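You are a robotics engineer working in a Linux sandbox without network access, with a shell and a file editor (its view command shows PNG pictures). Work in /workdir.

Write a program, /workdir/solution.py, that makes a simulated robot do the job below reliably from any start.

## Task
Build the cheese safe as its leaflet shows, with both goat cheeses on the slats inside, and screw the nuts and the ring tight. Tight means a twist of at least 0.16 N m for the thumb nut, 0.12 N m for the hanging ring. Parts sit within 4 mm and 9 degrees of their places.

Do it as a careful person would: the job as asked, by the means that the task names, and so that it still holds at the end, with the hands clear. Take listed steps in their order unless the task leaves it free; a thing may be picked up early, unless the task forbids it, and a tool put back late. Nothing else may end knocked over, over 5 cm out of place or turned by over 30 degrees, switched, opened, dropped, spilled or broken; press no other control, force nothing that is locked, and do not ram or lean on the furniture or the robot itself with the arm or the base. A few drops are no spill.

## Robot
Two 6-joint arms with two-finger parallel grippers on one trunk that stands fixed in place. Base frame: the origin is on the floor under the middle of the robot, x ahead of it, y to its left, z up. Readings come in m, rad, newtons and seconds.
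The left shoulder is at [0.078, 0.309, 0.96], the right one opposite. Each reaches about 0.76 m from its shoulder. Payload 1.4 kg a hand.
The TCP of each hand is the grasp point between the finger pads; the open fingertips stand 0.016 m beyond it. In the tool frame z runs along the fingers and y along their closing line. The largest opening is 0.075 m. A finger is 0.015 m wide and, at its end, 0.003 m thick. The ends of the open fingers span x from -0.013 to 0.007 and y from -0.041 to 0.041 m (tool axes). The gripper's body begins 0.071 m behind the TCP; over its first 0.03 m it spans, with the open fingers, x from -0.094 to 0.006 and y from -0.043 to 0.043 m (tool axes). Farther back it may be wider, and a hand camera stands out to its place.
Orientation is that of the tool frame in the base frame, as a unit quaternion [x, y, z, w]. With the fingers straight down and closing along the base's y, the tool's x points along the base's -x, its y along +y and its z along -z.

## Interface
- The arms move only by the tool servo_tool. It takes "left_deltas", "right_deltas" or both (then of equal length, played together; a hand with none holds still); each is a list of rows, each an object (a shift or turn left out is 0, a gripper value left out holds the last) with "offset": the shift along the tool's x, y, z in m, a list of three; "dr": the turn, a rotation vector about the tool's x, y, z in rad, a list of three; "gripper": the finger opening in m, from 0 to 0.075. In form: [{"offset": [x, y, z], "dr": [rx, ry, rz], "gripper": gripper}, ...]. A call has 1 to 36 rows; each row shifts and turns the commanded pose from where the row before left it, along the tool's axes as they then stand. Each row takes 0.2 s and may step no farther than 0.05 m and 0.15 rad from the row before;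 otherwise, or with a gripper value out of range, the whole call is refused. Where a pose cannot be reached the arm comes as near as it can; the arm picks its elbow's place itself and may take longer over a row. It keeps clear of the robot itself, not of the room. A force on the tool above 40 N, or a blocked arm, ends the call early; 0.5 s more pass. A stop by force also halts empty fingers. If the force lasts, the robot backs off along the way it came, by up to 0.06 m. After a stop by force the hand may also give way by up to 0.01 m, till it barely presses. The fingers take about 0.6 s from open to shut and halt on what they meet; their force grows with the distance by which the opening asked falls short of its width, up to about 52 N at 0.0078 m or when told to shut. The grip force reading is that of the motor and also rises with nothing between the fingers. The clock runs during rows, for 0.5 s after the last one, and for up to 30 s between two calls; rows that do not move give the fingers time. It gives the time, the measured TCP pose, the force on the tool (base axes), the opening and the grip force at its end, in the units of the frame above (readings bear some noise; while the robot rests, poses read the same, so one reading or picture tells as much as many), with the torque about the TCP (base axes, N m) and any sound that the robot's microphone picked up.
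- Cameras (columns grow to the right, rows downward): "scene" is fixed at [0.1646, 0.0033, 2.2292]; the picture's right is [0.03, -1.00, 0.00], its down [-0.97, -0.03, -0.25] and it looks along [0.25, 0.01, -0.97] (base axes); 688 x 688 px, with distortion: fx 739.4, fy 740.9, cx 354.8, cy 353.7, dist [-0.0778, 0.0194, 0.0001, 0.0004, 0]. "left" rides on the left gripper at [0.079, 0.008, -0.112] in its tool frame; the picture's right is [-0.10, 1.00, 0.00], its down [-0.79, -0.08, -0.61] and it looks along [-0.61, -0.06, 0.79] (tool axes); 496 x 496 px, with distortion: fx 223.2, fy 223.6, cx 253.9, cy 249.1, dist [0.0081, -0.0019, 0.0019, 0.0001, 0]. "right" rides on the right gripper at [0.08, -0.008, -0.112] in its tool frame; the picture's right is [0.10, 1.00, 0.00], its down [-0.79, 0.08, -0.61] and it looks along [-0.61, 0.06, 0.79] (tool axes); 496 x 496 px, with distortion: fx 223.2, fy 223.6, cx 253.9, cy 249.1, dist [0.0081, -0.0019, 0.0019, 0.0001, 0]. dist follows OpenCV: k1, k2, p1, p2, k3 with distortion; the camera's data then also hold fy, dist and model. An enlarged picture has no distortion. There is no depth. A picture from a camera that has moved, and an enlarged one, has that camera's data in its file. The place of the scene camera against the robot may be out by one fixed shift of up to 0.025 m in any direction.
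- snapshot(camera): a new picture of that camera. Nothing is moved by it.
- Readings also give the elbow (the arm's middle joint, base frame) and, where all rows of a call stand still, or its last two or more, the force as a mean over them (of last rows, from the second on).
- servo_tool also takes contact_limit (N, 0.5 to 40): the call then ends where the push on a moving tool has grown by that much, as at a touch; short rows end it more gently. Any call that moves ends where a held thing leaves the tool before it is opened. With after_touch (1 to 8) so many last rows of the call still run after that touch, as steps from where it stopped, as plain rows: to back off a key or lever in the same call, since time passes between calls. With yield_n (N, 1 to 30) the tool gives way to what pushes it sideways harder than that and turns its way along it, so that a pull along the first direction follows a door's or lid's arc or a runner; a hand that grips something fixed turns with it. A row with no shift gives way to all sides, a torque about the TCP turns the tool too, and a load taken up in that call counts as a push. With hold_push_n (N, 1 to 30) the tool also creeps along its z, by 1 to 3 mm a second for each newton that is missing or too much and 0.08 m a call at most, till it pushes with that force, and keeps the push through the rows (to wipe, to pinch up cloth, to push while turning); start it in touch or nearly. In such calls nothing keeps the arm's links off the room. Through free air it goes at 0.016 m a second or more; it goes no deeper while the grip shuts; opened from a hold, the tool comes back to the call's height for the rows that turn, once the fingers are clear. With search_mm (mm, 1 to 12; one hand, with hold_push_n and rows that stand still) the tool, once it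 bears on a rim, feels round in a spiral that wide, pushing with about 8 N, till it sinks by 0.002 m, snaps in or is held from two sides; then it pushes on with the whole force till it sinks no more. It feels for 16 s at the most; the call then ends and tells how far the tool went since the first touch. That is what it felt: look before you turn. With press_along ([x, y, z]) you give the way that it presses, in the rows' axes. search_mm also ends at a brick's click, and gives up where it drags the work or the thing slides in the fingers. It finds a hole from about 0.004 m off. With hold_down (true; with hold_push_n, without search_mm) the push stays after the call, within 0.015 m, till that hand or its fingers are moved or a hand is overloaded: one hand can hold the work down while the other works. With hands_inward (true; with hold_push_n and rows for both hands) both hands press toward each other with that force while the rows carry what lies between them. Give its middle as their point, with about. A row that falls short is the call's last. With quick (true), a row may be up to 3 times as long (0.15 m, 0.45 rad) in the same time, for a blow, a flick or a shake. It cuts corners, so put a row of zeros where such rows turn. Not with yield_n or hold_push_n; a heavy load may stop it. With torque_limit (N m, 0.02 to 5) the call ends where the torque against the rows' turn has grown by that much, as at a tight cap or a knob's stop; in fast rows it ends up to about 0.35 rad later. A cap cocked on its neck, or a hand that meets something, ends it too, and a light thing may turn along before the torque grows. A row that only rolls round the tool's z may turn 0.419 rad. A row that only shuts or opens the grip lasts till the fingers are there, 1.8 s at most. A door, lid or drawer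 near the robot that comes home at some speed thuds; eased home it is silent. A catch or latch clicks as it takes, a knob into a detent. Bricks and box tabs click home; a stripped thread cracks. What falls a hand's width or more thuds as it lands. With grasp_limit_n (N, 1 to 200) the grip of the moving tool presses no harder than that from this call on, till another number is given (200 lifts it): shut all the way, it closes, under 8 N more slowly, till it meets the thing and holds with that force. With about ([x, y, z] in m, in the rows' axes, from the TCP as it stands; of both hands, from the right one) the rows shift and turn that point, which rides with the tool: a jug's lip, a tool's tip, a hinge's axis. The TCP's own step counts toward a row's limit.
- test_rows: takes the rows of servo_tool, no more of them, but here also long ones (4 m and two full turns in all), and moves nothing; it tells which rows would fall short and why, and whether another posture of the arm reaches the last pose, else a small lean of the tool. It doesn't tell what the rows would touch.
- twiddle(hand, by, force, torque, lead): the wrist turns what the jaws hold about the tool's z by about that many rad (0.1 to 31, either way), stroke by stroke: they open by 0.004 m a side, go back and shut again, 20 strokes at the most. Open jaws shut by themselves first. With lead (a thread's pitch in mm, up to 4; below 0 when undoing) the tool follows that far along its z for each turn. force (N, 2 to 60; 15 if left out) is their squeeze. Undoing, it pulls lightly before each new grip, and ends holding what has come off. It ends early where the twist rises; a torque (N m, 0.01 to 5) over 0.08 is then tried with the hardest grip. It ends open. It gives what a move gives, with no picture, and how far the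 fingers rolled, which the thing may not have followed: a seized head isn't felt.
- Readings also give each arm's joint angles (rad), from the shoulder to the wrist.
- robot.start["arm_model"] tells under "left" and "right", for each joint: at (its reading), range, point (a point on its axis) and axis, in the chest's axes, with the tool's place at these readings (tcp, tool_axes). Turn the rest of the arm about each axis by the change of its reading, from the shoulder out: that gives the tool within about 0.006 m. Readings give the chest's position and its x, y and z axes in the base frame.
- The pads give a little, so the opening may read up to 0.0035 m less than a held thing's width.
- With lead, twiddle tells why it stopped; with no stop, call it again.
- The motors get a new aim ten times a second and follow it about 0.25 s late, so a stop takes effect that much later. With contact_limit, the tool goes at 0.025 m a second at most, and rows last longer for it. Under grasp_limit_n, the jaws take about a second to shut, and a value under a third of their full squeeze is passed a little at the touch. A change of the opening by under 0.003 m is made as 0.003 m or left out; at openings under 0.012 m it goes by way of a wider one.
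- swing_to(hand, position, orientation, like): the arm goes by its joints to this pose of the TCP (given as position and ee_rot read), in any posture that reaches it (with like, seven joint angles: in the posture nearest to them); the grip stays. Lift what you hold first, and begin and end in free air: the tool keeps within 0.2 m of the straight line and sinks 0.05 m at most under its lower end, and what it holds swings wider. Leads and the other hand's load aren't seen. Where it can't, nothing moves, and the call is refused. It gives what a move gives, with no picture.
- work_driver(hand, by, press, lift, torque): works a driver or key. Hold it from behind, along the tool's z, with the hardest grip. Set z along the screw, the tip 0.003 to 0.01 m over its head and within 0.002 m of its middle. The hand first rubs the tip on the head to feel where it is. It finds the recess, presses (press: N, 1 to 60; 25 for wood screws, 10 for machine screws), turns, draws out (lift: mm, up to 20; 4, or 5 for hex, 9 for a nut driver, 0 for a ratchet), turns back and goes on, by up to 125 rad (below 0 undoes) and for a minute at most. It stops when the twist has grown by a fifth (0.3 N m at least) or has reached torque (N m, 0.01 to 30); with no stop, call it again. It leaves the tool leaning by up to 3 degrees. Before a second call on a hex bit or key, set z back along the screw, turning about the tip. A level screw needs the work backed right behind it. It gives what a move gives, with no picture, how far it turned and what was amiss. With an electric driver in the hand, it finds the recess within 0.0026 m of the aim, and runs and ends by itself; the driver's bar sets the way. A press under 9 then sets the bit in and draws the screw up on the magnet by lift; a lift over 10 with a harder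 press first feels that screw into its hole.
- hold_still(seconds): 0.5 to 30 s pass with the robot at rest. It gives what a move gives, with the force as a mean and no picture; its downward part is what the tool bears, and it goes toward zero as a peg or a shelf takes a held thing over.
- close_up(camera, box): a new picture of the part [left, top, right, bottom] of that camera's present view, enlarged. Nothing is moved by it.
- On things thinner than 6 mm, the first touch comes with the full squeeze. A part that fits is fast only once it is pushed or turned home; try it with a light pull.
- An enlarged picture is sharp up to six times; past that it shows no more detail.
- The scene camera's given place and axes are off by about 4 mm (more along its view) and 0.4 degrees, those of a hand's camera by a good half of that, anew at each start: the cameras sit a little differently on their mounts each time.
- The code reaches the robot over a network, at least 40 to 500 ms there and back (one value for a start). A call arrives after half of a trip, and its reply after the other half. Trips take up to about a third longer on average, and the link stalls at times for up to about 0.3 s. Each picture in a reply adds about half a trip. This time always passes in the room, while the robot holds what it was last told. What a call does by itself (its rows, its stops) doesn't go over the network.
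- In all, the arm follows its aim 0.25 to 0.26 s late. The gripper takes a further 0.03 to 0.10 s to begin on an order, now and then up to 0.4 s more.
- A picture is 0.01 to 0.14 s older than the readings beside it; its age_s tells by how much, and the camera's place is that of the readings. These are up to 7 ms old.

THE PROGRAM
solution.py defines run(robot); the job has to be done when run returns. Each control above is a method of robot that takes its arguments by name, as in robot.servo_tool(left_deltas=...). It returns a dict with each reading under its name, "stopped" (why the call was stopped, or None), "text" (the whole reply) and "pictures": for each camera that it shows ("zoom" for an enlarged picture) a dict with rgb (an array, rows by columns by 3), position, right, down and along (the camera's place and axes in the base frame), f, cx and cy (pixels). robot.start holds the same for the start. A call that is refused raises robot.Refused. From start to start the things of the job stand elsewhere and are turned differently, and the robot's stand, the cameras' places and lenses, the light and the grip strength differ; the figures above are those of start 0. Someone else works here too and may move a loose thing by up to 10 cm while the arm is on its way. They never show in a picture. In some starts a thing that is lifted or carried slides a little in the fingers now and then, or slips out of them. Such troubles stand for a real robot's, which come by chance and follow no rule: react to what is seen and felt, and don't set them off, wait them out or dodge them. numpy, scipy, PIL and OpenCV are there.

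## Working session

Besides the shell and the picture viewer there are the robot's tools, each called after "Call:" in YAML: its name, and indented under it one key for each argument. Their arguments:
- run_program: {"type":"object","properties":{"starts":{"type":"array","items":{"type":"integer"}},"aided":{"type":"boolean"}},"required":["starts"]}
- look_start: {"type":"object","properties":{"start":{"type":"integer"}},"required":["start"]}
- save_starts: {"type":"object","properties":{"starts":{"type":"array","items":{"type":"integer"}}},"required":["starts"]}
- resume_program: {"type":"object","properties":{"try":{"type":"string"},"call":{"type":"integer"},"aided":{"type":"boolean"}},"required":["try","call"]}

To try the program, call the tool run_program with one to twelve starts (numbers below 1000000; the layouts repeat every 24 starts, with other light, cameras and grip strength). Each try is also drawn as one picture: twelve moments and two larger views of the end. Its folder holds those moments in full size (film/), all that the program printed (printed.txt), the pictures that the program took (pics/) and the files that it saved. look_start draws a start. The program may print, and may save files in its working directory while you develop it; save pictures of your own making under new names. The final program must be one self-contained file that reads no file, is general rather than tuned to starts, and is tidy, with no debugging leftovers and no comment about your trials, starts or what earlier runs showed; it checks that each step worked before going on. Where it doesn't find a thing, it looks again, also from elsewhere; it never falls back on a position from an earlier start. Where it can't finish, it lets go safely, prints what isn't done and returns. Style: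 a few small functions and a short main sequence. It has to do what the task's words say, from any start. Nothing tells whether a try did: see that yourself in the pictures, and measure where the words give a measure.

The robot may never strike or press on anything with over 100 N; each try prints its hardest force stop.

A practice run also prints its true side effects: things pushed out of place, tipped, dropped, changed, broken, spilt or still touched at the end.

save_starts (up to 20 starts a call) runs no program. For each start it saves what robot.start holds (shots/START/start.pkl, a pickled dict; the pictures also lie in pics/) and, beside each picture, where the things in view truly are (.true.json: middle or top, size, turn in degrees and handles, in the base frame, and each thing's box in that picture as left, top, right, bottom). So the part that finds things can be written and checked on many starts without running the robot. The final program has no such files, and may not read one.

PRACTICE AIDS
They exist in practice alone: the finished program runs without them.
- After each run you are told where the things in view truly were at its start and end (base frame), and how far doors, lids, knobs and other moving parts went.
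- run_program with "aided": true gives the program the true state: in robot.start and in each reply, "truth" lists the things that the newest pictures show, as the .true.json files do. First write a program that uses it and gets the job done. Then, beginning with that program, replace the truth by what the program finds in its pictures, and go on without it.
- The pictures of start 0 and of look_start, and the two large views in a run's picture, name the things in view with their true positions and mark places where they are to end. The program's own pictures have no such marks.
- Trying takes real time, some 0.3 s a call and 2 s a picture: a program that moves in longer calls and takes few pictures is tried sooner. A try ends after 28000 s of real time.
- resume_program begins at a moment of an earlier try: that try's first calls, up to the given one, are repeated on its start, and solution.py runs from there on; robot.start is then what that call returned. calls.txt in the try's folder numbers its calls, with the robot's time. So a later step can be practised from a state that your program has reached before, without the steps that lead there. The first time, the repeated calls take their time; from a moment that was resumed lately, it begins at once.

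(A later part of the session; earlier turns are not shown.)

```bash
cd /workdir; cat src/h_cell.py src/i_survey.py 
```

```text
# ---------------------------------------------------------------- the robot at its table

STOCK = dict(leaflet=1, roof=1, base=1, rack=1, post=4, cheese=2, slat=4, nut=4, ring=1)


class Cell:
    """The robot, the things that it knows of, and the plain moves and looks."""

    def __init__(self, robot):
        self.robot, self.belief, self.things, self.kept_free = robot, Belief(), [], []
        self.arms = [Arm(robot, name, self.belief) for name in ("left", "right")]
        self.scene = self.belief.add(Camera(robot, "scene"), spread(15, 0.35))
        self.chest, self.floor = Body("robot", np.eye(4), shape=CHEST), Body("room", flat(0, 0), shape=FLOOR)
        self.stock = [self.belief.add(Body(kind, np.eye(4)), spread(1, 1)) for kind, count in STOCK.items() for _ in range(count)]
        self.base = next(body for body in self.stock if body.kind == "base")
        self.edge, self.ends, self.upset = 0.0, (-1.0, 1.0), False
        self.troubles = (Failed, robot.Refused, ValueError, LookupError, cv2.error)

    def measure_table(self, view):
        self.edge, *self.ends = table_bounds(view, self.bodies())
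        self.floor.local = flat(self.edge, 0)

    def inset(self, points):
        """How far these points lie inside the table's outline."""
        return np.min([points[..., 0] - self.edge, points[..., 1] - self.ends[0], self.ends[1] - points[..., 1]], 0)

    @property
    def safe(self):
        return [self.base] + [body for body in self.things if body.seat is not None]

    def other(self, arm):
        return self.arms[arm is self.arms[0]]

    def bodies(self):
        return self.things + [self.chest, self.floor] + [body for arm in self.arms for body in arm.bodies]

    def obstacles(self, arm):
        return [body for body in self.things if body is not arm.held] + [self.chest] + self.other(arm).bodies

    def loose(self, kind):
        return [body for body in self.things if body.kind == kind and body.seat is None]

    def unpack_rack(self):
        """From now on the panels count as things of their own."""
        rack, = self.loose("rack")
        rack.shape = EMPTY_RACK
        for y, z in RACK_SLOTS:
            panel = self.belief.add(Body("panel", pose(vec(0, y, z) * MM), rack), spread((1.5, 0.7, 0.2), (0.7, 0.2, 0.3)))
            self.belief.attach(panel, None)
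            self.things.append(panel)
            self.stock.append(panel)

    def send(self, rows, **options):
        """Plays rows, given by arm, and tells why they were stopped."""
        count = max(map(len, rows.values()))
        for first in range(0, count, 36):
            deltas = {arm.name + "_deltas": (own + [{}] * (count - len(own)))[first:first + 36] for arm, own in rows.items()}
            reply = self.robot.servo_tool(**deltas, **options)
            for arm in self.arms:
                arm.read(reply)
            trace("sent", rows, reply)
            if reply["stopped"]:
                break
        for arm in rows:
            lag = difference(arm.aim, arm.reading)
            arm.aim = arm.reading if reply["stopped"] else nudged(arm.aim, 0.3 * np.clip(lag, -spread(2, 0.5), spread(2, 0.5)))
            if arm.held:
                self.belief.loosen(arm.held, spread(0.3, 0.3))
        return reply["stopped"]

    def move(self, arm, postures, speed=1.0, gap=None):
        """Takes the arm through postures in free air; the fingers go to gap on the way."""
        if leeway(np.array(postures)).min() < -0.08:
            raise Failed(f"the {arm.name} arm does not reach that far")
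        rows = arm.rows(postures, speed) + [{}, {}]
        if gap is not None:
            rows[0]["gripper"] = gap
        stopped = self.send({arm: rows})
        if arm.has_lost:
            raise Failed(f"the {arm.held.kind} has slipped out")
        if stopped:
            raise Failed(f"the {arm.name} arm was stopped: {stopped}")

    def slide(self, arm, tool, speed=0.5, gap=None):
        self.move(arm, arm.line(tool), speed, gap)

    def travel(self, arm, goal, gap=None):
        """Goes to a posture by a free way; the other arm gives way if it has to."""
        arm.hand.shape = arm.hand.shape if gap is None else hand_shape(round(gap / MM))
        way = route(self, arm, goal)
        if way is None and not self.other(arm).parked:
            self.park(self.other(arm))
            way = route(self, arm, goal)
        if way is None:
            raise Failed(f"no free way for the {arm.name} arm")
        if np.abs(np.array(way) - arm.q).max() > 0.01 or gap is not None:
            self.move(arm, way, 0.8 if arm.held else 1.0, gap)

    def park(self, arm):
        """Takes the arm out of the way; a hand that holds something stays over the table."""
        aside = arm.tool(np.r_[0.2 * arm.side, arm.q[1:]])
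        goals = [arm.posture(shifted(aside, rise * EZ)) for rise in (0, 0.06, 0.12)] if arm.held else [arm.park] * (not arm.parked)
        for goal in goals:
            if leeway(goal) > 0 and (way := route(self, arm, goal)) is not None:
                return self.move(arm, way)

    def make_room(self, arm, tools):
        """Sends the other arm away if it is near the hand at any of these poses."""
        if clearance(arm, arm.posture(np.array(tools)), self.other(arm).bodies, hand_shape(75)).min() < FAR - MM:
            self.park(self.other(arm))

    def jostle(self, *bodies):
        """Allows for what carrying or touching may have done to these bodies."""
        for body in bodies:
            self.belief.loosen(body, on_table(1.5, 0.5) * (1, 1, 0, 0, 0, 1) if body is self.base else spread(1.2, 1.2))

    def refit(self, views, subjects, together):
        """Corrects what is believed by these pictures, and gives the merit of each subject that they show."""
        belief, bodies, step = self.belief, self.bodies(), np.zeros(len(self.belief.P))
        for group in [subjects] if together else [[body] for body in subjects]:
            if stray(belief, views[0], group[0]) > 10 * MM:
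                rough = rough_step(belief, views[0], group, bodies)
                belief.nudge(rough)
                step += rough
        belief.nudge(-step)
        pairs = fit(belief, views, [body for body in self.things if body.kind != "leaflet"], bodies, first_step=step)
        scores = {body: merit(pairs, views, body, bodies) for body in subjects}
        trace("look", self, views, subjects, list(scores.values()), False)
        return {body: score for body, score in scores.items() if score is not None}

    def settle(self, views, subjects, together=False):
        """Tells whether the subjects are about where they are believed to be, and learns from the pictures if so.
        Where one fits worse than it did, it is tried whether it has shifted, on the table or between the fingers."""
        belief, before = self.belief, self.belief.state()
        trace("before", self, views, subjects)
        start, scores = before, self.refit(views, subjects, together)
        for body in [body for body in scores if scores[body] < body.merit - 0.12 and not together]:
            best = belief.state()
            belief.restore(start)
            if body.parent in self.arms:
                belief.loosen(body, spread((7, 0.5, 7), (1.5, 7, 1.5)), body.parent.T[:3, :3])
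            else:
                belief.loosen(body, on_table(8, 4) if body.seat is None else spread(3, 3))
            loosened, trial = belief.state(), self.refit(views, subjects, together)
            if trial.get(body, 0) > max(scores.get(body, 0) + 0.06, 1.15):
                start, scores = loosened, trial
                trace("shifted", body.kind)
            else:
                belief.restore(best)
        if (np.median if together else min)(list(scores.values()) or [not together]) < 0.9:
            belief.restore(before)
            return False
        for body, score in scores.items():
            body.merit = score
        return True

    def relocate(self, views, subjects, guesses, doubt, axes=np.eye(3)):
        """Fits the first subject anew from each guess, with the others riding on it. Keeps the best fit if it is good."""
        before, results = self.belief.state(), []
        for T in guesses:
            self.belief.put(subjects[0], T, subjects[0].parent, doubt, axes)
            score = np.median(list(self.refit(views, subjects, True).values()) or [0])
            apart = stands_free(subjects[0], subjects[0].T, [other for other in self.things if other not in subjects])
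            results.append((score * apart, self.belief.state()))
            self.belief.restore(before)
        score, state = best_of(results)
        trace("relocated", subjects[0].kind, [round(result[0], 2) for result in results])
        if score > 1.1:
            self.belief.restore(state)
        return score > 1.1

    def expect(self, cameras, subjects, points=None):
        """Takes a close picture of the subjects with each camera; they have to be about where they are believed to be."""
        points = np.vstack([carry(body.T, body.shape.corners) for body in subjects]) if points is None else points
        for _ in range(2):
            views = [camera.zoom(points, 0.17 if camera is self.scene else 0.45) for camera in cameras]
            if self.settle(views, subjects):
                if subjects[0].kind == "post" and any([read_grooves(self.belief, view, subjects[0], self.bodies()) for view in views]):
                    raise Failed("the post's grooves face another way")
                return
        raise Failed(f"the {subjects[0].kind} is not where it should be")


# ---------------------------------------------------------------- taking stock

TABLE_CORNERS = np.array([(x, y, TABLE_Z) for x in (0.15, 1.0) for y in (-0.7, 0.65)])


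def missing(cell):
    return [body for body in cell.stock if body not in cell.things]


def find_safe(cell):
    """Checks that the safe stands where it stood, and looks for it round that place if it does not."""
    view = cell.scene.zoom(carry(cell.base.T, cell.base.shape.corners * 1.2), 0.17)
    cell.belief.loosen(cell.base, on_table(3, 1.5) * (1, 1, 0, 0, 0, 1))
    if not cell.settle([view], cell.safe, together=True):
        view = cell.scene.zoom(carry(cell.base.T, cell.base.shape.corners * (2.2, 2.2, 1)))
        guesses = [shifted(cell.base.T, (x, y, 0)) for x, y in itertools.product((-0.06, 0, 0.06), repeat=2)]
        if not cell.relocate([view], cell.safe, guesses, on_table(25, 10)):
            raise Failed("the safe is not found")


def find_on_safe(cell, part):
    """Looks for a part that was last on the safe or over it: near that place, at several levels and turned about."""
    view = cell.scene.zoom(part.p + 0.09 * np.array(CORNERS), 0.17)
    below = part.p + vec(0, 0, 0.02) + 0.01 * np.array([*CORNERS, 0 * EZ])
    levels = {round(point[2] - cast(cell.things, point, -EZ[None])[0][0], 2) for point in below}
    guesses = [part.T] + [flat(*part.p[:2], yaw_of(part.T) + yaw * DEG, level) @ rest
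                          for level in levels for rest, step, span in LOOKS[part.kind][1] for yaw in range(0, min(span, 180), max(step, 30))]
    cell.things.append(part)
    if not cell.relocate([view], [part], guesses, spread((12, 12, 4), (5, 5, 12))):
        cell.things.remove(part)


def look_round(cell, arm, spot, rise=0.1):
    """A wide look at a spot of the table with a hand's camera: it tells the arm's errors and shows hidden parts."""
    posture = viewpoint(cell, arm, spot + 0.08 * np.array(CORNERS) + rise * EZ, 0.3, lowest=0.22)
    if posture is None:
        return
    cell.travel(arm, posture)
    view, bodies = arm.camera.zoom(spot, 1.0), cell.bodies()
    if arm.camera.white is None:
        arm.camera.white = table_white(view, bodies)
    subjects = [body for body in cell.things if in_view(view, body) and body.kind != "leaflet"]
    if subjects and cell.settle([view], subjects, together=True):
        for post in cell.loose("post"):
            read_grooves(cell.belief, view, post, bodies)
        find(cell, view, missing(cell))


def search(cell):
    """Looks for missing parts with the hands' cameras: where they last were, then all over the table."""
    wanted = [body for body in missing(cell) if body.kind != "leaflet"]
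    spots = [body.p * (1, 1, 0) for body in wanted if body.p.any()]
    spots += [vec(cell.edge + x, y, 0) for y in (-0.1, 0.1, -0.3, 0.3, -0.52, 0.5) for x in (0.06, 0.26, 0.44)]
    for spot in spots:
        if any(body not in cell.things for body in wanted):
            look_round(cell, cell.arms[int(spot[1] < 0)], spot + TABLE_Z * EZ, 0.03)
    for arm in cell.arms:
        cell.park(arm)


def unfinished(cell):
    """The parts that are in no hand and belong to a step which is not done."""
    return [part for part in cell.things if part.kind in undone(cell) and part.parent not in cell.arms and not part.tight]


def take_stock(cell):
    """With the arms out of the way, checks that each thing is in its place and finds those that are not."""
    for arm in cell.arms:
        cell.park(arm)
    if cell.base not in cell.things:
        return
    find_safe(cell)
    for part in unfinished(cell):
        if not cell.settle([cell.scene.zoom(carry(part.T, part.shape.corners), 0.17)], [part]):
            cell.things.remove(part)
            trace("gone", part.kind, part.p * 1e3)
    if missing(cell):
        find(cell, cell.scene.zoom(TABLE_CORNERS), missing(cell))
    for part in missing(cell):
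        if part.kind in SEATS and np.abs(carry(inverse(cell.base.T), part.p)[:2]).max() < 0.12:
            find_on_safe(cell, part)
    if not any(arm.held for arm in cell.arms):
        search(cell)
    cell.things += [part for part in missing(cell) if part.seat is not None]
    for part in unfinished(cell):
        note_seated(cell, part)


def first_survey(cell):
    """Finds all things in the scene picture, and checks them with the hands' cameras."""
    for arm in cell.arms:
        cell.park(arm)
    view = cell.scene.zoom(TABLE_CORNERS)
    cell.scene.white = table_white(view, cell.bodies())
    cell.measure_table(view)
    find(cell, view, missing(cell))
    for arm in cell.arms:
        for ahead, aside in ((0.25, 0.1), (0.15, 0.35), (0.2, -0.05)):
            look_round(cell, arm, vec(cell.edge + ahead, aside * arm.side, TABLE_Z))
        cell.park(arm)
    cell.measure_table(view)
    search(cell)
    if not (cell.loose("base") and cell.loose("rack")):
        raise Failed("the base or the rack is not found")
    cell.unpack_rack()
    return True
```

```bash
cd /workdir; cat src/j_carry.py src/k_base.py 
```

```text
# ---------------------------------------------------------------- taking, carrying and fitting parts

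SEATS = dict(
    slat=[pose((0, y, 26.3 * MM)) for y in NOTCHES],
    cheese=[pose(vec(0, side * 33.4, 38.3) * MM) for side in SIGNS],
    post=[pose((corner * 78.1 + 20 * EZ) * MM, rotation((k + 2) * np.pi / 2 * EZ)) for k, corner in enumerate(CORNERS)],
    panel=[turn(k * np.pi / 2 * EZ) @ pose(vec(0, 78.1, 20) * MM) for k in range(4)],
    roof=[pose(120 * MM * EZ)],
    nut=[pose((corner * 78.1 + 132 * EZ) * MM) for corner in CORNERS],
    ring=[pose(149 * MM * EZ)])
# How far over its seat a part first meets what guides it, and how well it has to be lined up there.
ENTRY = dict(slat=0.004, cheese=0.0, post=0.12, panel=0.1, roof=0.02, nut=0.008, ring=0.008)
# How far over its seat a part is brought before it is lined up.
ABOVE = dict(slat=0.022, cheese=0.02, post=0.14, panel=0.125, roof=0.04, nut=0.025, ring=0.025)
LEEWAY = dict(slat=spread((2.5, 1.2, 2.5), (3, 1.5, 0.8)), cheese=spread(2, 3), post=spread((1.3, 1.3, 2.5), (0.8, 0.8, 1.5)),
              panel=spread((1.3, 1, 2.5), (0.8, 0.6, 0.6)), roof=spread((1.3, 1.3, 2.5), (0.8, 0.8, 0.5)),
              nut=spread((0.6, 0.6, 1.5), (1.5, 1.5, 30)), ring=spread((0.6, 0.6, 1.5), (1.5, 1.5, 10)))
# The stretches of the way down (mm over the seat), and whether the part has to find an opening in them.
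STRETCHES = dict(slat=[(8, -1, True)], cheese=[(5, 0, False)], post=[(124, 113, True), (113, 14, False), (14, 4, True), (4, -1, False)],
                 panel=[(104, 94, True), (94, 50, False), (50, -1, False)], roof=[(24, 13, True), (13, -1, False)])
SQUEEZE = dict(cheese=4)


def line_up(cell, arm, wanted, look, leeway, tries=3):
    """Looks and corrects till the tool, or the part that it holds, is at the pose wanted."""
    for _ in range(tries):
        look()
        mover = arm.held or arm
        error = difference(mover.T, wanted())
        trace("line up", error / spread(1, 1))
        if (np.abs(error) < leeway).all():
            return True
        cell.slide(arm, wanted() @ inverse(mover.T) @ arm.T)
    return False


def lift_of(cell, part):
    """How far a part has to go straight up to be free of the safe, or of the table."""
    if np.abs(carry(inverse(cell.base.T), part.p)[:2]).max() > 0.1:
        return HOVER
    return max(0.01, TABLE_Z + SEATS[part.kind][0][2, 3] + ABOVE[part.kind] - carry(part.T, part.shape.corners)[:, 2].min())


def take(cell, leg):
    arm, part = leg.arm, leg.part
    hover = max(HOVER, carry(part.T, part.shape.corners)[:, 2].max() + 0.025 - (part.T @ leg.hold)[2, 3])
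    look = functools.partial(cell.expect, [arm.camera], [part])
    cell.make_room(arm, [part.T @ leg.hold])
    come_down(cell, arm, lambda: part.T @ leg.hold, hover, leg.gap, look, spread((5, 4, 8), 4))
    line_up(cell, arm, lambda: part.T @ leg.hold, look, spread(1.5, 2), 2)
    off = difference(part.T @ leg.hold, arm.T) * (1, 0, 1, 0, 1, 0)
    cell.send({arm: [dict(gripper=0.0), {}]}, grasp_limit_n=SQUEEZE.get(part.kind, 200))
    if not leg.width - 5 * MM < arm.gap < leg.gap - 11 * MM:
        raise Failed(f"the fingers missed the {part.kind}")
    cell.belief.put(part, arm.T @ inverse(nudged(leg.hold, off)), arm, spread((2, 0.4, 2), (0.7, 1.5, 0.7)), arm.T[:3, :3])
    arm.held, arm.width, part.merit = part, leg.width, 2.0
    draw_back(cell, arm, lift_of(cell, part))


def way_out(cell, arm, tool, height):
    """The move that takes the hand straight up from a pose; where the arm is too short for that, at a slant or with a turn."""
    asides, best = [unit(way * (1, 1, 0)) for way in (-tool[:3, 2], arm.shoulder - tool[:3, 3])], (-np.inf, None)
    for lean, aside, twist in itertools.product((0, 0.2, 0.5, 0.9), asides, (0, 0.25, -0.25)):
        move = shifted(turn(twist * EZ, tool[:3, 3]), height * (EZ + lean * aside))
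        way = arm.line(move @ tool, tool, 0.006)
        room = clearance(arm, way, cell.obstacles(arm)).min() if lean or twist else FAR
        best = best_of([best, (min(leeway(way).min(), 0) + 50 * min(room - MM, 0), move)])
        if best[0] == 0:
            break
    return best[1]


def draw_back(cell, arm, height):
    cell.slide(arm, way_out(cell, arm, arm.T, height) @ arm.T)


def come_down(cell, arm, wanted, height, gap, look, leeway):
    """Brings the tool over the pose wanted, lines it up there, and lowers it."""
    arm.errand, arm.hand.shape = wanted(), hand_shape(round((gap or arm.gap) / MM))
    over = way_out(cell, arm, wanted(), height)
    cell.travel(arm, arm.posture(over @ wanted()), gap)
    line_up(cell, arm, lambda: over @ wanted() @ (arm.held.local if arm.held else np.eye(4)), look, leeway)
    cell.slide(arm, wanted())


def open_and_rise(cell, arm, part):
    """Opens the fingers a little and draws them up and away from a part."""
    cell.send({arm: [dict(gripper=min(arm.gap + 12 * MM, 0.075))]})
    draw_back(cell, arm, max(0.03, carry(part.T, part.shape.corners)[:, 2].max() + 0.03 - arm.p[2]))


def let_go(cell, arm):
    part, arm.held = arm.held, None
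    cell.belief.attach(part, None)
    open_and_rise(cell, arm, part)


def set_down(cell, arm, target):
    part = arm.held
    arm.errand = target @ inverse(part.local)
    look = functools.partial(cell.expect, [arm.camera, cell.scene], [part])
    cell.make_room(arm, [arm.errand])
    cell.travel(arm, arm.posture(shifted(arm.errand, 0.03 * EZ)))
    cell.jostle(part)
    look()
    if part.kind == "panel":
        lower(cell, arm, lambda rise: shifted(target, rise * EZ), look, 0.02, 0.008, True)
    cell.slide(arm, shifted(target, -1.5 * MM * EZ) @ inverse(part.local), 0.3)
    let_go(cell, arm)
    upright = part.kind == "ring" and tilt_of(target) < 0.6
    cell.belief.put(part, flat(*part.p[:2], yaw_of(part.T)) if upright else part.T, None, on_table(3, 10) if upright else spread((2, 2, 1), (1, 1, 3)))
    part.merit = 2.0
    cell.expect([arm.camera], [part])


def empty_hands(cell):
    for arm in cell.arms:
        if arm.held and (leg := held_leg(cell, arm, [])):
            set_down(cell, arm, leg.target)


def watch(cell, arm, target):
    """Brings the other hand's camera to a side view of a seat. Gives the cameras to look with, and the points to frame."""
    part, other = arm.held, cell.other(arm)
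    points = np.r_[carry(part.T, part.shape.corners), carry(shifted(target, ENTRY[part.kind] / 2 * EZ), part.shape.corners)]
    below = Body("robot", target @ inverse(part.local), shape=arm.hand.shape)
    posture = viewpoint(cell, other, points[::max(len(points) // 40, 1)], 0.27, part.p - arm.camera.p, [below])
    if posture is None:
        return [arm.camera, cell.scene]
    cell.travel(other, posture)
    return [arm.camera, other.camera]


def offer(cell, arm, seat):
    """Carries the held part over its seat. Gives its pose at a height over the seat, and a way to look at it."""
    part, entry = arm.held, ENTRY[arm.held.kind]

    def over(rise):
        return shifted(cell.base.T @ seat, rise * EZ)

    def look():
        cell.expect(cameras, [part, cell.base], np.r_[carry(part.T, part.shape.corners), carry(over(entry - 0.04), part.shape.corners)])

    arm.errand = over(0) @ inverse(part.local)
    cell.make_room(arm, [over(rise) @ inverse(part.local) for rise in (0, entry)])
    cell.travel(arm, arm.posture(over(ABOVE[part.kind]) @ inverse(part.local)))
    cell.jostle(part)
    part.merit = 2.0
    cameras = watch(cell, arm, over(0)) if entry else [arm.camera, cell.scene]
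    line_up(cell, arm, lambda: over(ABOVE[part.kind]), look, spread(6, 3), 2)
    return over, look


def circling(first, last, radius):
    """Poses that sink from one to the other and circle a little meanwhile, so that a part slips off a rim."""
    shares = np.linspace(0, 1, 15)[1:]
    swings = radius * np.sin(np.pi * shares ** 1.5)[:, None] * np.c_[np.cos(14 * shares), np.sin(14 * shares), np.sin(9 * shares)]
    return [shifted(between(first, last, min(2.5 * share, 1)), swing * (1, 1, 0)) @ turn(5 * swing * EZ) for share, swing in zip(shares, swings)]


def lower(cell, arm, over, look, high, low, guided):
    """One stretch of the way down. Where the part catches on a rim, it is lifted and lined up again."""
    part = arm.held
    for attempt in range(5):
        if attempt or high > ENTRY[part.kind]:
            cell.slide(arm, over(high) @ inverse(part.local))
            line_up(cell, arm, lambda: over(high), look, LEEWAY[part.kind], 3)
        if guided or attempt:
            cell.move(arm, arm.posture(np.array(circling(part.T, over(low), (1.2 + 0.4 * attempt) * MM)) @ inverse(part.local)))
        else:
            cell.slide(arm, over(low) @ inverse(part.local), 0.25)
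        cell.jostle(part, cell.base)
        look()
        short = part.p[2] - over(max(low, 0))[2, 3]
        trace("lowered", part.kind, low, difference(over(low), part.T) / spread(1, 1), arm.force)
        if short < (1.5 * MM if part.kind == "slat" else 3 * MM if low <= 0 or arm.force[2] > 4 else 5 * MM):
            return
    raise Failed(f"the {part.kind} does not go in")


def insert(cell, arm, seat):
    """Lowers the held part into its seat and lets it go."""
    part = arm.held
    over, look = offer(cell, arm, seat)
    for high, low, guided in STRETCHES[part.kind]:
        lower(cell, arm, over, look, high * MM, low * MM, guided)
    let_go(cell, arm)
    cell.belief.put(part, over(0), cell.base, spread((1.5, 1.5, 0.7), (0.7, 0.7, 2)))


def seat_of(cell, part):
    """The number of the seat in which a part sits, or on whose thread it stands; None if there is none."""
    for number, seat in enumerate(SEATS[part.kind]):
        for same in SAME[part.kind]:
            off = difference(cell.base.T @ seat, part.T @ same)
            off[2] = max(off[2] - 6 * MM, 0) if part.kind in KNURL else off[2]
            off[5] *= part.kind not in ("cheese", *KNURL)
            if np.linalg.norm(off[:3]) < 3.5 * MM and np.linalg.norm(off[3:]) < 8 * DEG:
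                return number
    return None


def note_seated(cell, part):
    """Tells whether a part is in a seat; if so, it rides with the base from now on."""
    part.seat = seat_of(cell, part)
    cell.belief.attach(part, None if part.seat is None else cell.base)
    return part.seat is not None


def open_seats(cell, kind):
    """The free seats of a kind that come next: the far ones first."""
    taken = [body.seat for body in cell.things if body.kind == kind]
    ahead = {k: (cell.base.T @ seat)[0, 3] for k, seat in enumerate(SEATS[kind]) if k not in taken}
    return [k for k in ahead if ahead[k] > max(ahead.values()) - 0.04]


# ---------------------------------------------------------------- bringing the base within reach

def work_place(cell, y):
    """The arms reach over the safe only when it stands near the table's edge."""
    yaw = yaw_of(cell.base.T)
    return flat(max(cell.edge + 0.097, min(cell.base.p[0], 0.41)), np.clip(y, -0.22, 0.12), yaw - wrap(yaw, np.pi))


def on_the_table(cell):
    return [part for kind in SEATS if kind != "panel" for part in cell.loose(kind)]


def in_the_way(cell, goal):
    poses = np.array([between(cell.base.T, goal, share) for share in np.linspace(0, 1, 12)])
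    return [part for part in on_the_table(cell) if gaps(cell.base.shape, poses[1:], [part]).min() < 0.008]


def aside_leg(cell, part, base):
    """The carry to a free place from which a part can later be fitted."""
    return first_leg(cell, [part], [Spot(cell, part, base @ seat, ABOVE[part.kind]) for seat in SEATS[part.kind]], direct=False)


def put_aside(cell, parts, base):
    """Moves one of these parts to a free place."""
    for part in parts:
        if leg := aside_leg(cell, part, base):
            take(cell, leg)
            return set_down(cell, leg.arm, leg.target)
    raise Failed("no way to clear the ground")


def rod_holds(cell, goal):
    """For each arm, a hold on the near rod on its side that lasts all the way to the goal."""
    choices = []
    for arm in cell.arms:
        rod = max(CORNERS, key=lambda corner: cell.base.T[:3, :3] @ corner @ (-1, arm.side, 0)) * 78.1 * MM + 0.112 * EZ
        tools = np.array([heading_pose(carry(cell.base.T, rod), -arm.side * heading * DEG, pitch * DEG) @ pose(-6 * MM * EZ)
                          for heading in range(25, 80, 8) for pitch in range(0, 60, 6)])
        holds = inverse(cell.base.T) @ tools
        ways = arm.posture(np.array([shifted(tools, HOVER * EZ), tools, goal @ holds]))
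        off_middle = (arm.side * (tools[:, 1, :3] @ hand_shape(32).corners.T + tools[:, 1, 3:] - cell.base.p[1])).min(1)
        cost = tightness(leeway(ways).min(0), 0.15) + 0.5 * (1 + tools[:, 2, 2]) + 2 * np.exp(-off_middle / 0.012)
        for postures in ways[1:]:
            cost += tightness(clearance(arm, postures, [body for body in cell.things if body is not cell.base] + [cell.chest], hand_shape(32)), 6 * MM)
        if not np.isfinite(cost.min()):
            raise Failed("no way to take hold of the base")
        choices.append(holds[cost.argmin()])
    return choices


def drag_base(cell, goal):
    """Slides the base along the table by its two near rods."""
    base, holds = cell.base, dict(zip(cell.arms, rod_holds(cell, goal)))
    cell.make_room(cell.arms[0], [base.T @ holds[cell.arms[0]]])
    for arm, hold in holds.items():
        look = functools.partial(cell.expect, [arm.camera], [base])
        cell.jostle(base)
        come_down(cell, arm, lambda: base.T @ hold, HOVER, 0.032, look, spread(3, 4))
        line_up(cell, arm, lambda: base.T @ hold, look, spread(1.2, 3), 2)
    cell.send({arm: [dict(gripper=0.0), {}] for arm in holds}, grasp_limit_n=200)
    if min(arm.gap for arm in holds) < 2 * MM:
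        raise Failed("the fingers missed a rod")
    for _ in range(3):
        start, count = base.T, int(np.abs(difference(base.T, goal) / spread(12, 3)).max()) + 1
        ways = {arm: [between(start, goal, k / count) @ inverse(start) @ arm.T for k in range(1, count + 1)] for arm in holds}
        stopped = cell.send({arm: arm.rows(arm.posture(np.array(way))) + [{}, {}] for arm, way in ways.items()})
        middles = [(arm.T @ inverse(hold))[:2, 3] for arm, hold in holds.items()]
        cell.belief.put(base, flat(*np.mean(middles, 0), yaw_of(start if stopped else goal)), None, on_table(5, 2))
        cell.expect([arm.camera for arm in holds] + [cell.scene], [base])
        trace("dragged", difference(goal, base.T) / spread(1, 1))
        if stopped or np.linalg.norm(base.p - goal[:3, 3]) < 4 * MM:
            break
    cell.send({arm: [dict(gripper=0.022)] for arm in holds})
    cell.jostle(base)
    for arm in holds:
        draw_back(cell, arm, 0.05)


def bring_base(cell, y):
    """Clears the way and slides the base to the work place. Tells whether it stands there."""
    empty_hands(cell)
    goal = work_place(cell, y)
    cell.kept_free = [Body("room", shifted(goal, 0.1 * EX), shape=KEPT_FREE)]
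    if cell.base.p[0] < max(goal[0, 3] + 0.008, 0.44) and np.abs(difference(cell.base.T, goal) / spread(35, 10)).max() < 1:
        return True
    if parts := in_the_way(cell, goal):
        put_aside(cell, parts, goal)
    else:
        drag_base(cell, goal)
    return False
```

```bash
cd /workdir; cat src/l_screw.py src/m_fetch.py src/y_job.py src/z_main.py; cat devhead.py m1.py
```

```text
# ---------------------------------------------------------------- screwing

LEAD = MM / (2 * np.pi)
HEADINGS = 48
# The width across which a part is turned, and the turn after which it can be taken in the same way again.
KNURL = dict(nut=(24 * MM, 1e-6), ring=(35.5 * MM, np.pi / 2))
# The twist at which a stroke ends (N m), and the squeeze under which the pads slip on a nut at about that twist (N).
TIGHT, SLIPPING_GRIP = 0.3, 40


def turning_room(cell, part, T):
    """The spot of a part on its thread, and by arm, heading and grip how far the tool can turn clockwise there."""
    spot = Spot(cell, part, T, 0.008, turns=yaws(HEADINGS))
    spot.check()
    free = spot.costs - spot.dislike < 2.2
    return spot, (np.cumprod([np.roll(free, k, 1) for k in range(HEADINGS)], 0).sum(0) - 1) * 2 * np.pi / HEADINGS


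def seat_spot(cell, part, T):
    """The spot at a seat. On a thread, grips count for more the farther they can turn."""
    if part.kind not in KNURL:
        return Spot(cell, part, T, ABOVE[part.kind])
    spot = Spot(cell, part, T, ABOVE[part.kind], turns=yaws(HEADINGS))
    spot.check()
    room = turning_room(cell, part, T)[1]
    spot.costs += 4 * np.exp(-room / 1.2) + np.where(room < 0.5, np.inf, 0)
    return spot


def axis_of(cell, part):
    return cell.base.T @ pose((inverse(cell.base.T) @ part.T)[:3, 3])


def swing(cell, arm, axis, tool, angle, speed=1.0, gap=None, **options):
    """Turns the tool clockwise about an upright axis, sinking as the thread does. Tells why it was stopped."""
    shares = np.linspace(0, 1, int(abs(angle) / (0.122 * speed)) + 2)[1:]
    tools = [shifted(turn(-share * angle * EZ, axis[:3, 3]) @ tool, -share * angle * LEAD * EZ) for share in shares]
    return cell.send({arm: [dict(gripper=gap)] * (gap is not None) + arm.rows(arm.posture(np.array(tools))) + [{}, {}]}, **options)


def plan_strokes(cell, part):
    """The arm, the first hold and the span of the longest stroke; an arm that is near has the advantage."""
    axis, (width, period) = axis_of(cell, part), KNURL[part.kind]
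    spot, room = turning_room(cell, part, axis)
    near = np.array([np.linalg.norm(arm.p - part.p) < 0.07 for arm in cell.arms])[:, None, None]
    worth = np.minimum(room, 3.6) + 0.01 * room - 0.6 * spot.dislike + 0.5 * near
    usable = np.isclose(spot.grips.widths, width) & (room > period + 0.3)
    if not usable.any():
        raise Failed(f"no room to turn the {part.kind}")
    number, heading, grip = np.unravel_index(np.where(usable, worth, -np.inf).argmax(), room.shape)
    arm, tool = cell.arms[number], spot.tools[heading, grip]
    trace("strokes", arm.name, room[number, heading, grip] / DEG, "pitch", np.arccos(min(1, -tool[2, 2])) / DEG)
    span = room[number, heading, grip]
    return SimpleNamespace(part=part, arm=arm, hold=inverse(axis) @ tool, span=span, period=period * (1 + (span > 2 * period + 0.05)),
                           gap=width + 13 * MM, done=None)


def reach_back(cell, plan):
    """Brings the open fingers round the part, as far back in the stroke as they can take it."""
    arm, part = plan.arm, plan.part

    def skip():
        closing = inverse(part.T) @ axis_of(cell, part) @ plan.hold
        return np.arctan2(-closing[0, 1], closing[1, 1]) % plan.period

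    def look():
        cell.expect([arm.camera], [part, cell.base], carry(part.T, part.shape.middle + 0.035 * np.array(CORNERS)))

    def wanted():
        return axis_of(cell, part) @ turn(-(done + wrap(skip() - done, plan.period)) * EZ) @ plan.hold

    done = skip()
    if plan.done is None:
        cell.make_room(arm, [axis_of(cell, part) @ turn(-share * plan.span * EZ) @ plan.hold for share in (0, 0.3, 0.7, 1)])
        come_down(cell, arm, wanted, 0.6 * part.shape.high[2] + 0.016, plan.gap, look, spread(3, 3))
    elif swing(cell, arm, axis_of(cell, part), axis_of(cell, part) @ turn(-plan.done * EZ) @ plan.hold, done - plan.done, gap=plan.gap):
        raise Failed(f"the {arm.name} arm was stopped")
    cell.jostle(cell.base)
    line_up(cell, arm, wanted, look, spread(1.3, 3), 2)
    plan.done = done


def stroke(cell, plan, force, speed, most=np.inf, **options):
    """Grips the part and turns it by one stroke. Gives the angle, and whether the twist stopped it."""
    arm, part = plan.arm, plan.part
    reach_back(cell, plan)
    cell.send({arm: [dict(gripper=0.0)]}, grasp_limit_n=force)
    if arm.gap < 3 * MM:
        raise Failed(f"the fingers missed the {part.kind}")
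    gap, before, axis, angle = arm.gap, arm.T, axis_of(cell, part), min(plan.span - plan.done, most)
    stopped = swing(cell, arm, axis, axis @ turn(-plan.done * EZ) @ plan.hold, angle, speed, **options)
    angle += wrap(-yaw_of(arm.T @ inverse(before)) - angle + 1.5) - 1.5
    plan.done += angle
    note_turned(cell, arm, part, angle)
    trace("stroke", part.kind, force, angle / DEG, "twist", arm.twist, "height", height_of(part) * 1e3, "turns", part.turns, (stopped or "")[:30])
    return angle, bool(stopped) and arm.gap > gap - 4 * MM


def height_of(part):
    """How far a part on its thread stands over its seat."""
    return part.local[2, 3] - SEATS[part.kind][part.seat][2, 3]


def note_turned(cell, arm, part, angle):
    """Lets the part follow the stroke. A ring that is not held by its rim lies flat between the fingers."""
    part.turns += angle / (2 * np.pi)
    sink, slip = np.clip(height_of(part), 0, max(angle, 0) * LEAD), 0
    if part.kind == "ring" and arm.gap < 28 * MM:
        closing = (inverse(part.T) @ arm.T)[:2, 1]
        slip = wrap(np.arctan2(-closing[0], closing[1]) + angle, np.pi)
    cell.belief.relabel(part, pose(-sink * EZ, rotation((slip - angle) * EZ)))
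    cell.belief.loosen(part, spread((0.15, 0.15, 0.4), (0.2, 0.2, 3)))


def start_thread(cell, arm, seat):
    """Sets the held part on its thread, gives it a first turn and lets it go."""
    part = arm.held
    over, look = offer(cell, arm, seat)
    lower(cell, arm, over, look, 11 * MM, 5 * MM, True)
    tool = over(5 * MM) @ inverse(part.local)
    way = arm.posture(np.array([turn(-angle * EZ, over(0)[:3, 3]) @ tool for angle in np.arange(0, 3.6, 0.1)]))
    others = [body for body in cell.things if body is not part] + [cell.chest]
    free = (leeway(way) > 0.08) & (clearance(arm, way, others, arm.hand.shape) > MM)
    cell.make_room(arm, np.r_[[tool], arm.tool(way[free])])
    angle = 0.1 * max(np.cumprod(free).sum() - 1, 0)
    swing(cell, arm, over(0), tool, angle)
    trace("started", angle / DEG)
    let_go(cell, arm)
    cell.belief.put(part, over(6 * MM) @ turn(-angle * EZ), cell.base, spread((0.7, 0.7, 1), (1, 1, 4)))
    part.turns = angle / (2 * np.pi)


def screw_down(cell, part):
    """Runs a part down its thread with a light grip, then turns it with the hardest one till the twist stops it twice."""
    plan, stops, most = plan_strokes(cell, part), 0, part.turns + 9
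    for _ in range(70):
        hard = stops or height_of(part) < 2.4 * MM or part.turns > 4.6
        angle, stopped = stroke(cell, plan, *((200, 0.6) if hard else (10, 1.0)), torque_limit=TIGHT)
        stops = (stops + 1 if angle < 12 * DEG else 1) if stopped else 0
        part.tight = stops >= 2 and height_of(part) < 2.8 * MM
        if part.tight or stops > 4 or part.turns > most:
            break
    if part.tight and part.kind == "nut":
        stroke(cell, plan, SLIPPING_GRIP, 0.4, 30 * DEG)
    open_and_rise(cell, plan.arm, part)
    if not part.tight:
        raise Failed(f"the {part.kind} does not come tight")



# ---------------------------------------------------------------- fetching parts that are hard to get at

def is_awkward(cell, part, T, base):
    """Whether no hand could well take a part at this pose when its turn comes, with the safe at the pose base."""
    later = list(SEATS)[list(SEATS).index(part.kind) + 1:]
    things = [body for body in cell.things if body.kind in ("rack", "leaflet") or body.kind == "panel" and "panel" in later]
    safe = Body("base", base, shape=None if "post" in later else WHOLE_SAFE)
    return Spot(cell, part, T).check(things + [safe]).cost.min() > 5


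def awkward_parts(cell, base):
    return [part for part in on_the_table(cell) if is_awkward(cell, part, part.T, base)]


def blockers(cell, part):
    """The loose parts that keep the hands from this one, the worst first."""
    def cost_without(gone):
        return Spot(cell, part, part.T).check([body for body in cell.things if body not in gone]).cost.min()

    near = [other for other in on_the_table(cell) if other is not part and np.linalg.norm(other.p - part.p) < 0.2]
    return sorted(near, key=lambda other: (cost_without([other]), np.linalg.norm(other.p - part.p))) if cost_without(near) < 5 < cost_without([]) else []


def rough_leg(cell, post):
    """The carry of a standing post to a free place by a pinch at its very top, from any side."""
    places = [carry(post.T, post.shape.middle), *free_places(cell, post)]
    source, *rests = [Spot(cell, post, flat(*place[:2]), 0.012, turns=yaws(48), pinches=grips("peg")) for place in places]
    chain, _ = cheapest_chain([source], [], rests)
    leg = chain and leg_between(cell, *chain, [])
    if leg:
        leg.width = 26 * MM
    return leg


def far_out(cell, T):
    return min(np.linalg.norm((T[:3, 3] - arm.shoulder)[:2]) for arm in cell.arms)


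def sweeps(cell, part, slat):
    """Spots at which a slat lies behind a part, ready to push it to where it can be taken or at least nearer; each with its push."""
    middle, corners = carry(part.T, part.shape.middle), carry(part.T, part.shape.corners)
    others, spots = [body for body in cell.things if body is not part and body is not slat], []
    for heading, offset in itertools.product(np.arange(0, 360, 10) * DEG, (-0.042, 0.042)):
        way = rotation(heading * EZ) @ EX
        start = flat(*(middle - (((middle - corners) @ way).max() + 13 * MM) * way)[:2], heading + np.pi / 2, TABLE_Z + 3 * MM) @ pose(offset * EX)
        for length in (0.04, 0.07, 0.1):
            push, end = (length + 7 * MM) * way, shifted(part.T, length * way)
            spot, last = Spot(cell, slat, start, 0.025), Spot(cell, slat, shifted(start, push), 0.025)
            swept = [(shape, np.array([shifted(T, share * push) for share in np.linspace(0, 1, 8)])) for shape, T in ((slat.shape, start), (part.shape, part.T))]
            if (spot.rough + last.rough).min() == np.inf or end[0, 3] < cell.edge + 0.025 or min(gaps(*sweep, others).min() for sweep in swept) < 4 * MM:
                break
            gain = far_out(cell, part.T) - far_out(cell, end)
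            rest = min(Spot(cell, part, end).check().cost.min(), 10 - 100 * gain if gain > 0.015 and far_out(cell, end) > 0.65 else np.inf)
            if rest < 10:
                spot.check().costs += last.check().costs + 20 * length + 2 * rest
                spot.push = push
                spots.append(spot)
    return spots


def rake(cell, part):
    """Pushes a part towards where a hand can take it, with the side of a slat."""
    slats = [slat for slat in cell.loose("slat") if slat is not part]
    spots = sweeps(cell, part, slats[0]) if slats else []
    leg = spots and first_leg(cell, slats, spots)
    if not leg:
        raise Failed(f"no way to get at a {part.kind}")
    arm, slat, start = leg.arm, leg.part, shifted(leg.target, -part.p)
    take(cell, leg)
    if leg.goal is None:
        return set_down(cell, arm, leg.target)
    look = functools.partial(cell.expect, [arm.camera, cell.scene], [slat, part])
    cell.park(cell.other(arm))
    come_down(cell, arm, lambda: shifted(start, part.p) @ inverse(slat.local), 0.025, None, look, spread(2, 1))
    cell.slide(arm, shifted(arm.T, spots[leg.goal].push), 0.2)
    cell.belief.put(part, shifted(part.T, spots[leg.goal].push * 0.9), None, on_table(8, 8))
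    draw_back(cell, arm, 0.03)
    empty_hands(cell)
    take_stock(cell)


def fetch(cell, parts):
    """One step that brings one of these parts to a better place: by a proper grip, a rough one, by making room, or with a rake."""
    part = parts[RANDOM.integers(len(parts))]
    if leg := aside_leg(cell, part, cell.base.T):
        take(cell, leg)
        set_down(cell, leg.arm, leg.target)
    elif others := blockers(cell, part):
        put_aside(cell, others, cell.base.T)
    elif leg := part.kind == "post" and abs(part.T[2, 2]) > 0.95 and rough_leg(cell, part):
        take(cell, leg)
        find_in_hand(cell, leg.arm)
        empty_hands(cell)
    else:
        rake(cell, part)


def fetch_awkward(cell):
    """Works on a part that would be hard to get at later. Tells whether there is none."""
    empty_hands(cell)
    if parts := awkward_parts(cell, cell.base.T):
        fetch(cell, parts)
    return not parts


# ---------------------------------------------------------------- the job

def advance(cell, kind):
    """One step with a part of this kind: a carry to its seat or to a better place to take it from, or screwing it down."""
    if kind in KNURL and (started := [part for part in cell.safe if part.kind == kind and not part.tight]):
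        return screw_down(cell, started[0])
    holder = next((arm for arm in cell.arms if arm.held), None)
    parts = [holder.held] if holder else cell.loose(kind)
    if not parts:
        raise Failed(f"a {kind} is not found")
    ends = [seat_spot(cell, parts[0], cell.base.T @ SEATS[kind][k]) for k in open_seats(cell, kind) if parts[0].kind == kind]
    leg = held_leg(cell, holder, ends) if holder else first_leg(cell, parts, ends)
    if leg is None and holder:
        raise Failed(f"no place for the {holder.held.kind}")
    if leg is None:
        return fetch(cell, parts)
    seat = inverse(cell.base.T) @ leg.target
    if not holder:
        take(cell, leg)
    if leg.goal is None:
        return set_down(cell, leg.arm, leg.target)
    (start_thread if kind in KNURL else insert)(cell, leg.arm, seat)
    cell.expect([leg.arm.camera], [leg.part, cell.base], carry(leg.part.T, leg.part.shape.corners * 1.3))
    trace("seated", kind, difference(seat, leg.part.local) / spread(1, 1))
    if not note_seated(cell, leg.part):
        raise Failed(f"the {kind} is not in its seat")


def undone(cell):
    """The kinds of parts that are still to be fitted, in the leaflet's order."""
    done = [part.kind for part in cell.safe if part.tight or part.kind not in KNURL]
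    return [kind for kind in SEATS if done.count(kind) < len(SEATS[kind])]


def find_in_hand(cell, arm):
    """Finds out how a part lies between the fingers. A post that was taken by its corners turns its faces to them."""
    part, closing = arm.held, arm.T[:3, 1]
    points = np.r_[carry(part.T, part.shape.corners * 1.3), arm.p + 0.03 * np.array(CORNERS)]
    views = [arm.camera.zoom(points, 0.6), cell.scene.zoom(points, 0.17)]
    askew = wrap(np.arctan2(*(closing @ part.T[:3, 1::-1])), np.pi / 2)
    twists = (0, askew, askew - np.sign(askew) * np.pi / 2) if part.kind == "post" and abs(askew) > 8 * DEG else (0,)
    guesses = [turn(angle * DEG * closing, arm.p) @ part.T @ turn(twist * EZ) for twist in twists for angle in (0, 15, -15, 35, -35)]
    if not cell.relocate(views, [part], guesses, spread((8, 2, 8), (3, 8, 3)), arm.T[:3, :3]):
        raise Failed(f"the {part.kind} is not seen in the hand")


def free_hands(cell):
    """Takes the hands away from what they touch, and finds out what they still hold."""
    for arm in cell.arms:
        arm.mishaps, arm.errand = arm.mishaps + [arm.errand] * (arm.errand is not None), None
        if arm.has_lost:
            part, arm.held = arm.held, None
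            cell.belief.attach(part, None)
            cell.things.remove(part)
        if arm.held:
            draw_back(cell, arm, lift_of(cell, arm.held))
            find_in_hand(cell, arm)
        elif clearance(arm, arm.q[None], cell.things + missing(cell))[0] < 0.015:
            cell.send({arm: [dict(gripper=min(arm.gap + 12 * MM, 0.075))]})
            draw_back(cell, arm, 0.05)


def persist(cell, step, *details, tries=8):
    """Repeats a step till it tells that its work is done. After a step that went wrong, first finds out anew where everything is."""
    failures = 0
    for _ in range(150):
        try:
            if cell.upset:
                free_hands(cell)
                take_stock(cell)
            for arm in cell.arms:
                arm.errand = None
            done = step(cell, *details)
            failures, cell.upset = 0, False
        except cell.troubles as trouble:
            trace("trouble", repr(trouble))
            done, failures, cell.upset = False, failures + 1, True
            if failures == tries:
                raise Failed(trouble) from trouble
        if not cell.upset: trace("step", cell, step.__name__, undone(cell)[:1])
        if done:
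            return
    raise Failed("the work makes no headway")


def lay_out(cell):
    """Brings the base within reach, and all parts. Where the base is in the way of that, it goes to one side."""
    for y in cell.base.p[1] + vec(0, 0.09, -0.07):
        with contextlib.suppress(Failed):
            persist(cell, bring_base, y)
            return persist(cell, fetch_awkward, tries=3)


def build(cell):
    """Does the next step of the leaflet. Tells whether all are done."""
    for kind in undone(cell)[:1]:
        advance(cell, kind)
    return not undone(cell)


def lower_and_leave(cell):
    """Leaves what a hand still holds on whatever lies under it, and takes the arms away."""
    for arm in cell.arms:
        if arm.held:
            way = arm.line(shifted(arm.T, -0.4 * EZ), spacing=2 * MM)
            free = (clearance(arm, way, cell.obstacles(arm)) > 0) & (leeway(way) > 0)
            cell.move(arm, way[:np.cumprod(free).sum() + 1], 0.3)
            let_go(cell, arm)
        cell.park(arm)


def stand_clear(cell):
    for step in [free_hands] * cell.upset + [empty_hands, lower_and_leave]:
        with contextlib.suppress(*cell.troubles):
            step(cell)



def run(robot):
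    cell = Cell(robot)
    try:
        persist(cell, first_survey, tries=3)
        lay_out(cell)
        persist(cell, build)
        print("The cheese safe is built.")
    except Failed as trouble:
        print(f"Giving up: {trouble}. Not done: {', '.join(undone(cell))}.")
    stand_clear(cell)
import pickle, time, os, sys, traceback
np.set_printoptions(precision=1, suppress=True, linewidth=170)
class Counted:
    def __init__(s, robot, n=0): s.r, s.n, s.t, s.truth = robot, n, 0, None; s.start, s.Refused = robot.start, robot.Refused
    def __getattr__(s, name):
        def call(**k):
            r = getattr(s.r, name)(**k); s.n += 1; s.t = r.get('time_s', s.t); s.last = r
            if r.get('truth'): s.truth = r['truth']
            return r
        return call
DEV = SimpleNamespace(robot=None, t0=time.time(), log=None, cell=None)
def dev_overlay(view, bodies, allb):
    im = np.ascontiguousarray(view.rgb).copy()
    for b in bodies:
        if not len(b.shape.marks) or not in_view(view, b): continue
        n, pix, nor, s = visible_marks(view, b, allb)
        for u, nn in zip(pix, nor):
            t = np.array([nn[1], -nn[0]]) * 1.5
            cv2.line(im, tuple(int(v * 16) for v in u - t), tuple(int(v * 16) for v in u + t), (0, 255, 0), 1, cv2.LINE_AA, 4)
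    return im
def dump_state(cell):
    fr = cell.belief.frames; num = lambda f: None if f is None else fr.index(f)
    return dict(P=cell.belief.P.copy(), edge=cell.edge, ends=cell.ends, things=[num(b) for b in cell.things], kept=[b.T for b in cell.kept_free],
        frames=[dict(local=f.local, parent=num(f.parent), kind=getattr(f, 'kind', None), held=num(getattr(f, 'held', None)), nominal=getattr(f, 'nominal', None),
                     **{k: getattr(f, k) for k in ('seat', 'merit', 'grooves', 'white', 'errors', 'read_q', 'reading', 'aim', 'gap', 'width', 'force', 'tight', 'turns', 'mishaps') if hasattr(f, k)}) for f in fr])
def load_state(cell, st):
    B = cell.belief
    while len(B.frames) < len(st['frames']):
        cell.stock.append(B.add(Body('panel', np.eye(4)), spread(1, 1)))
        for b in cell.stock:
            if b.kind == 'rack': b.shape = EMPTY_RACK
    fr = B.frames; get = lambda k: None if k is None else fr[k]
    B.P = st['P'].copy(); cell.floor.local = flat(st['edge'], 0); cell.edge = st['edge']; cell.ends = st.get('ends', (-.7, .5)); cell.things = [fr[k] for k in st['things']]
    cell.kept_free = [Body('room', T, shape=KEPT_FREE) for T in st['kept']]
    for f, d in zip(fr, st['frames']):
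        vars(f).update({k: v for k, v in d.items() if k not in ('parent', 'held', 'kind', 'nominal')}); f.parent = get(d['parent'])
        if isinstance(f, Camera): f.nominal = d['nominal']
        if isinstance(f, Arm):
            f.held = get(d['held']); f.terms = f.error_terms(f.read_q); f.hand.shape = hand_shape(round(f.gap / MM)); f.nudge(0)
def trace(tag, *a):
    if DEV.robot is None: return
    n = DEV.robot.n
    if DEV.log is None: DEV.log = open('log.txt', 'w'); os.makedirs('dbg', exist_ok=True)
    def fmt(x): return '%.3g' % x if isinstance(x, (float, np.floating)) else str(x)
    if tag == 'sent':
        rows, r = a
        a = [f"{arm.name[0]}{len(o)} F{np.round(arm.force).astype(int)} g{arm.gap*1e3:.1f}" for arm, o in rows.items()] + [r['stopped'] or '']
        extra = [l for l in r['text'].split('\n') if 'sound' in l.lower() or 'hear' in l.lower() or 'micro' in l.lower()]
        a += extra
    if tag == 'before':
        pickle.dump((dump_state(a[0]), [v.camera.name for v in a[1]], [a[0].belief.frames.index(b) for b in a[2]]), open(f'dbg/pre{n}.pkl', 'wb')); return
    if tag == 'look':
        cell, views, subjects, scores, widen = a; allb = cell.bodies()
        ims = [cv2.resize(dev_overlay(v, cell.things, allb), (496, 496), interpolation=cv2.INTER_AREA) for v in views]
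        cv2.imwrite(f'dbg/{n:04d}{"w" * os.path.exists(f"dbg/{n:04d}.jpg")}.jpg', np.hstack(ims)[..., ::-1])
        a = ['+'.join(v.camera.name[0] for v in views)] + ['%s %.2f' % (b.kind, -1 if s is None else s) for b, s in zip(subjects, scores)][:8] + ['W'] * widen
    if tag == 'trouble':
        pickle.dump(dump_state(DEV.cell), open(f'dbg/trouble{n}.pkl', 'wb'))
        if not a[0].startswith('Failed'): DEV.log.write(traceback.format_exc())
    if tag == 'step':
        pickle.dump(dump_state(a[0]), open(f'dbg/step{n}.pkl', 'wb')); a = a[1:]
    line = '%d t%.0f r%.0f %s %s' % (n, DEV.robot.t, time.time() - DEV.t0, tag, ' '.join(map(fmt, a)))
    DEV.log.write(line + '\n'); DEV.log.flush()
    DEV.troubles = getattr(DEV, 'troubles', []) + [a[0]] * (tag == 'trouble')
    if tag == 'end' or tag == 'trouble' and len(DEV.troubles) <= 7: print(line[:130])
    if tag == 'trouble' and (len(DEV.troubles) > 22 or DEV.troubles[-5:] == [a[0]] * 5): raise RuntimeError('dev abort')

def job(cell, *stages):
    try:
        for stage in stages: stage(cell)
        trace('end', 'DONE')
    except Failed as trouble:
        trace('end', 'FAILED', trouble, undone(cell))
    except Exception as e:
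        DEV.log.write(traceback.format_exc()); trace('end', 'CRASH', repr(e))
    stand_clear(cell)
def s_survey(cell):
    persist(cell, first_survey, tries=3); trace('step', cell, 'surveyed', [b.kind for b in missing(cell)])
def s_lay(cell):
    lay_out(cell); trace('step', cell, 'laid out', cell.base.p * 1e3)
def s_build(cell): persist(cell, build)
def run(robot):
    pickle.dump(robot.start, open('start.pkl', 'wb'))
    DEV.robot = robot = Counted(robot); cell = DEV.cell = Cell(robot)
    job(cell, s_survey, s_lay, s_build)
```

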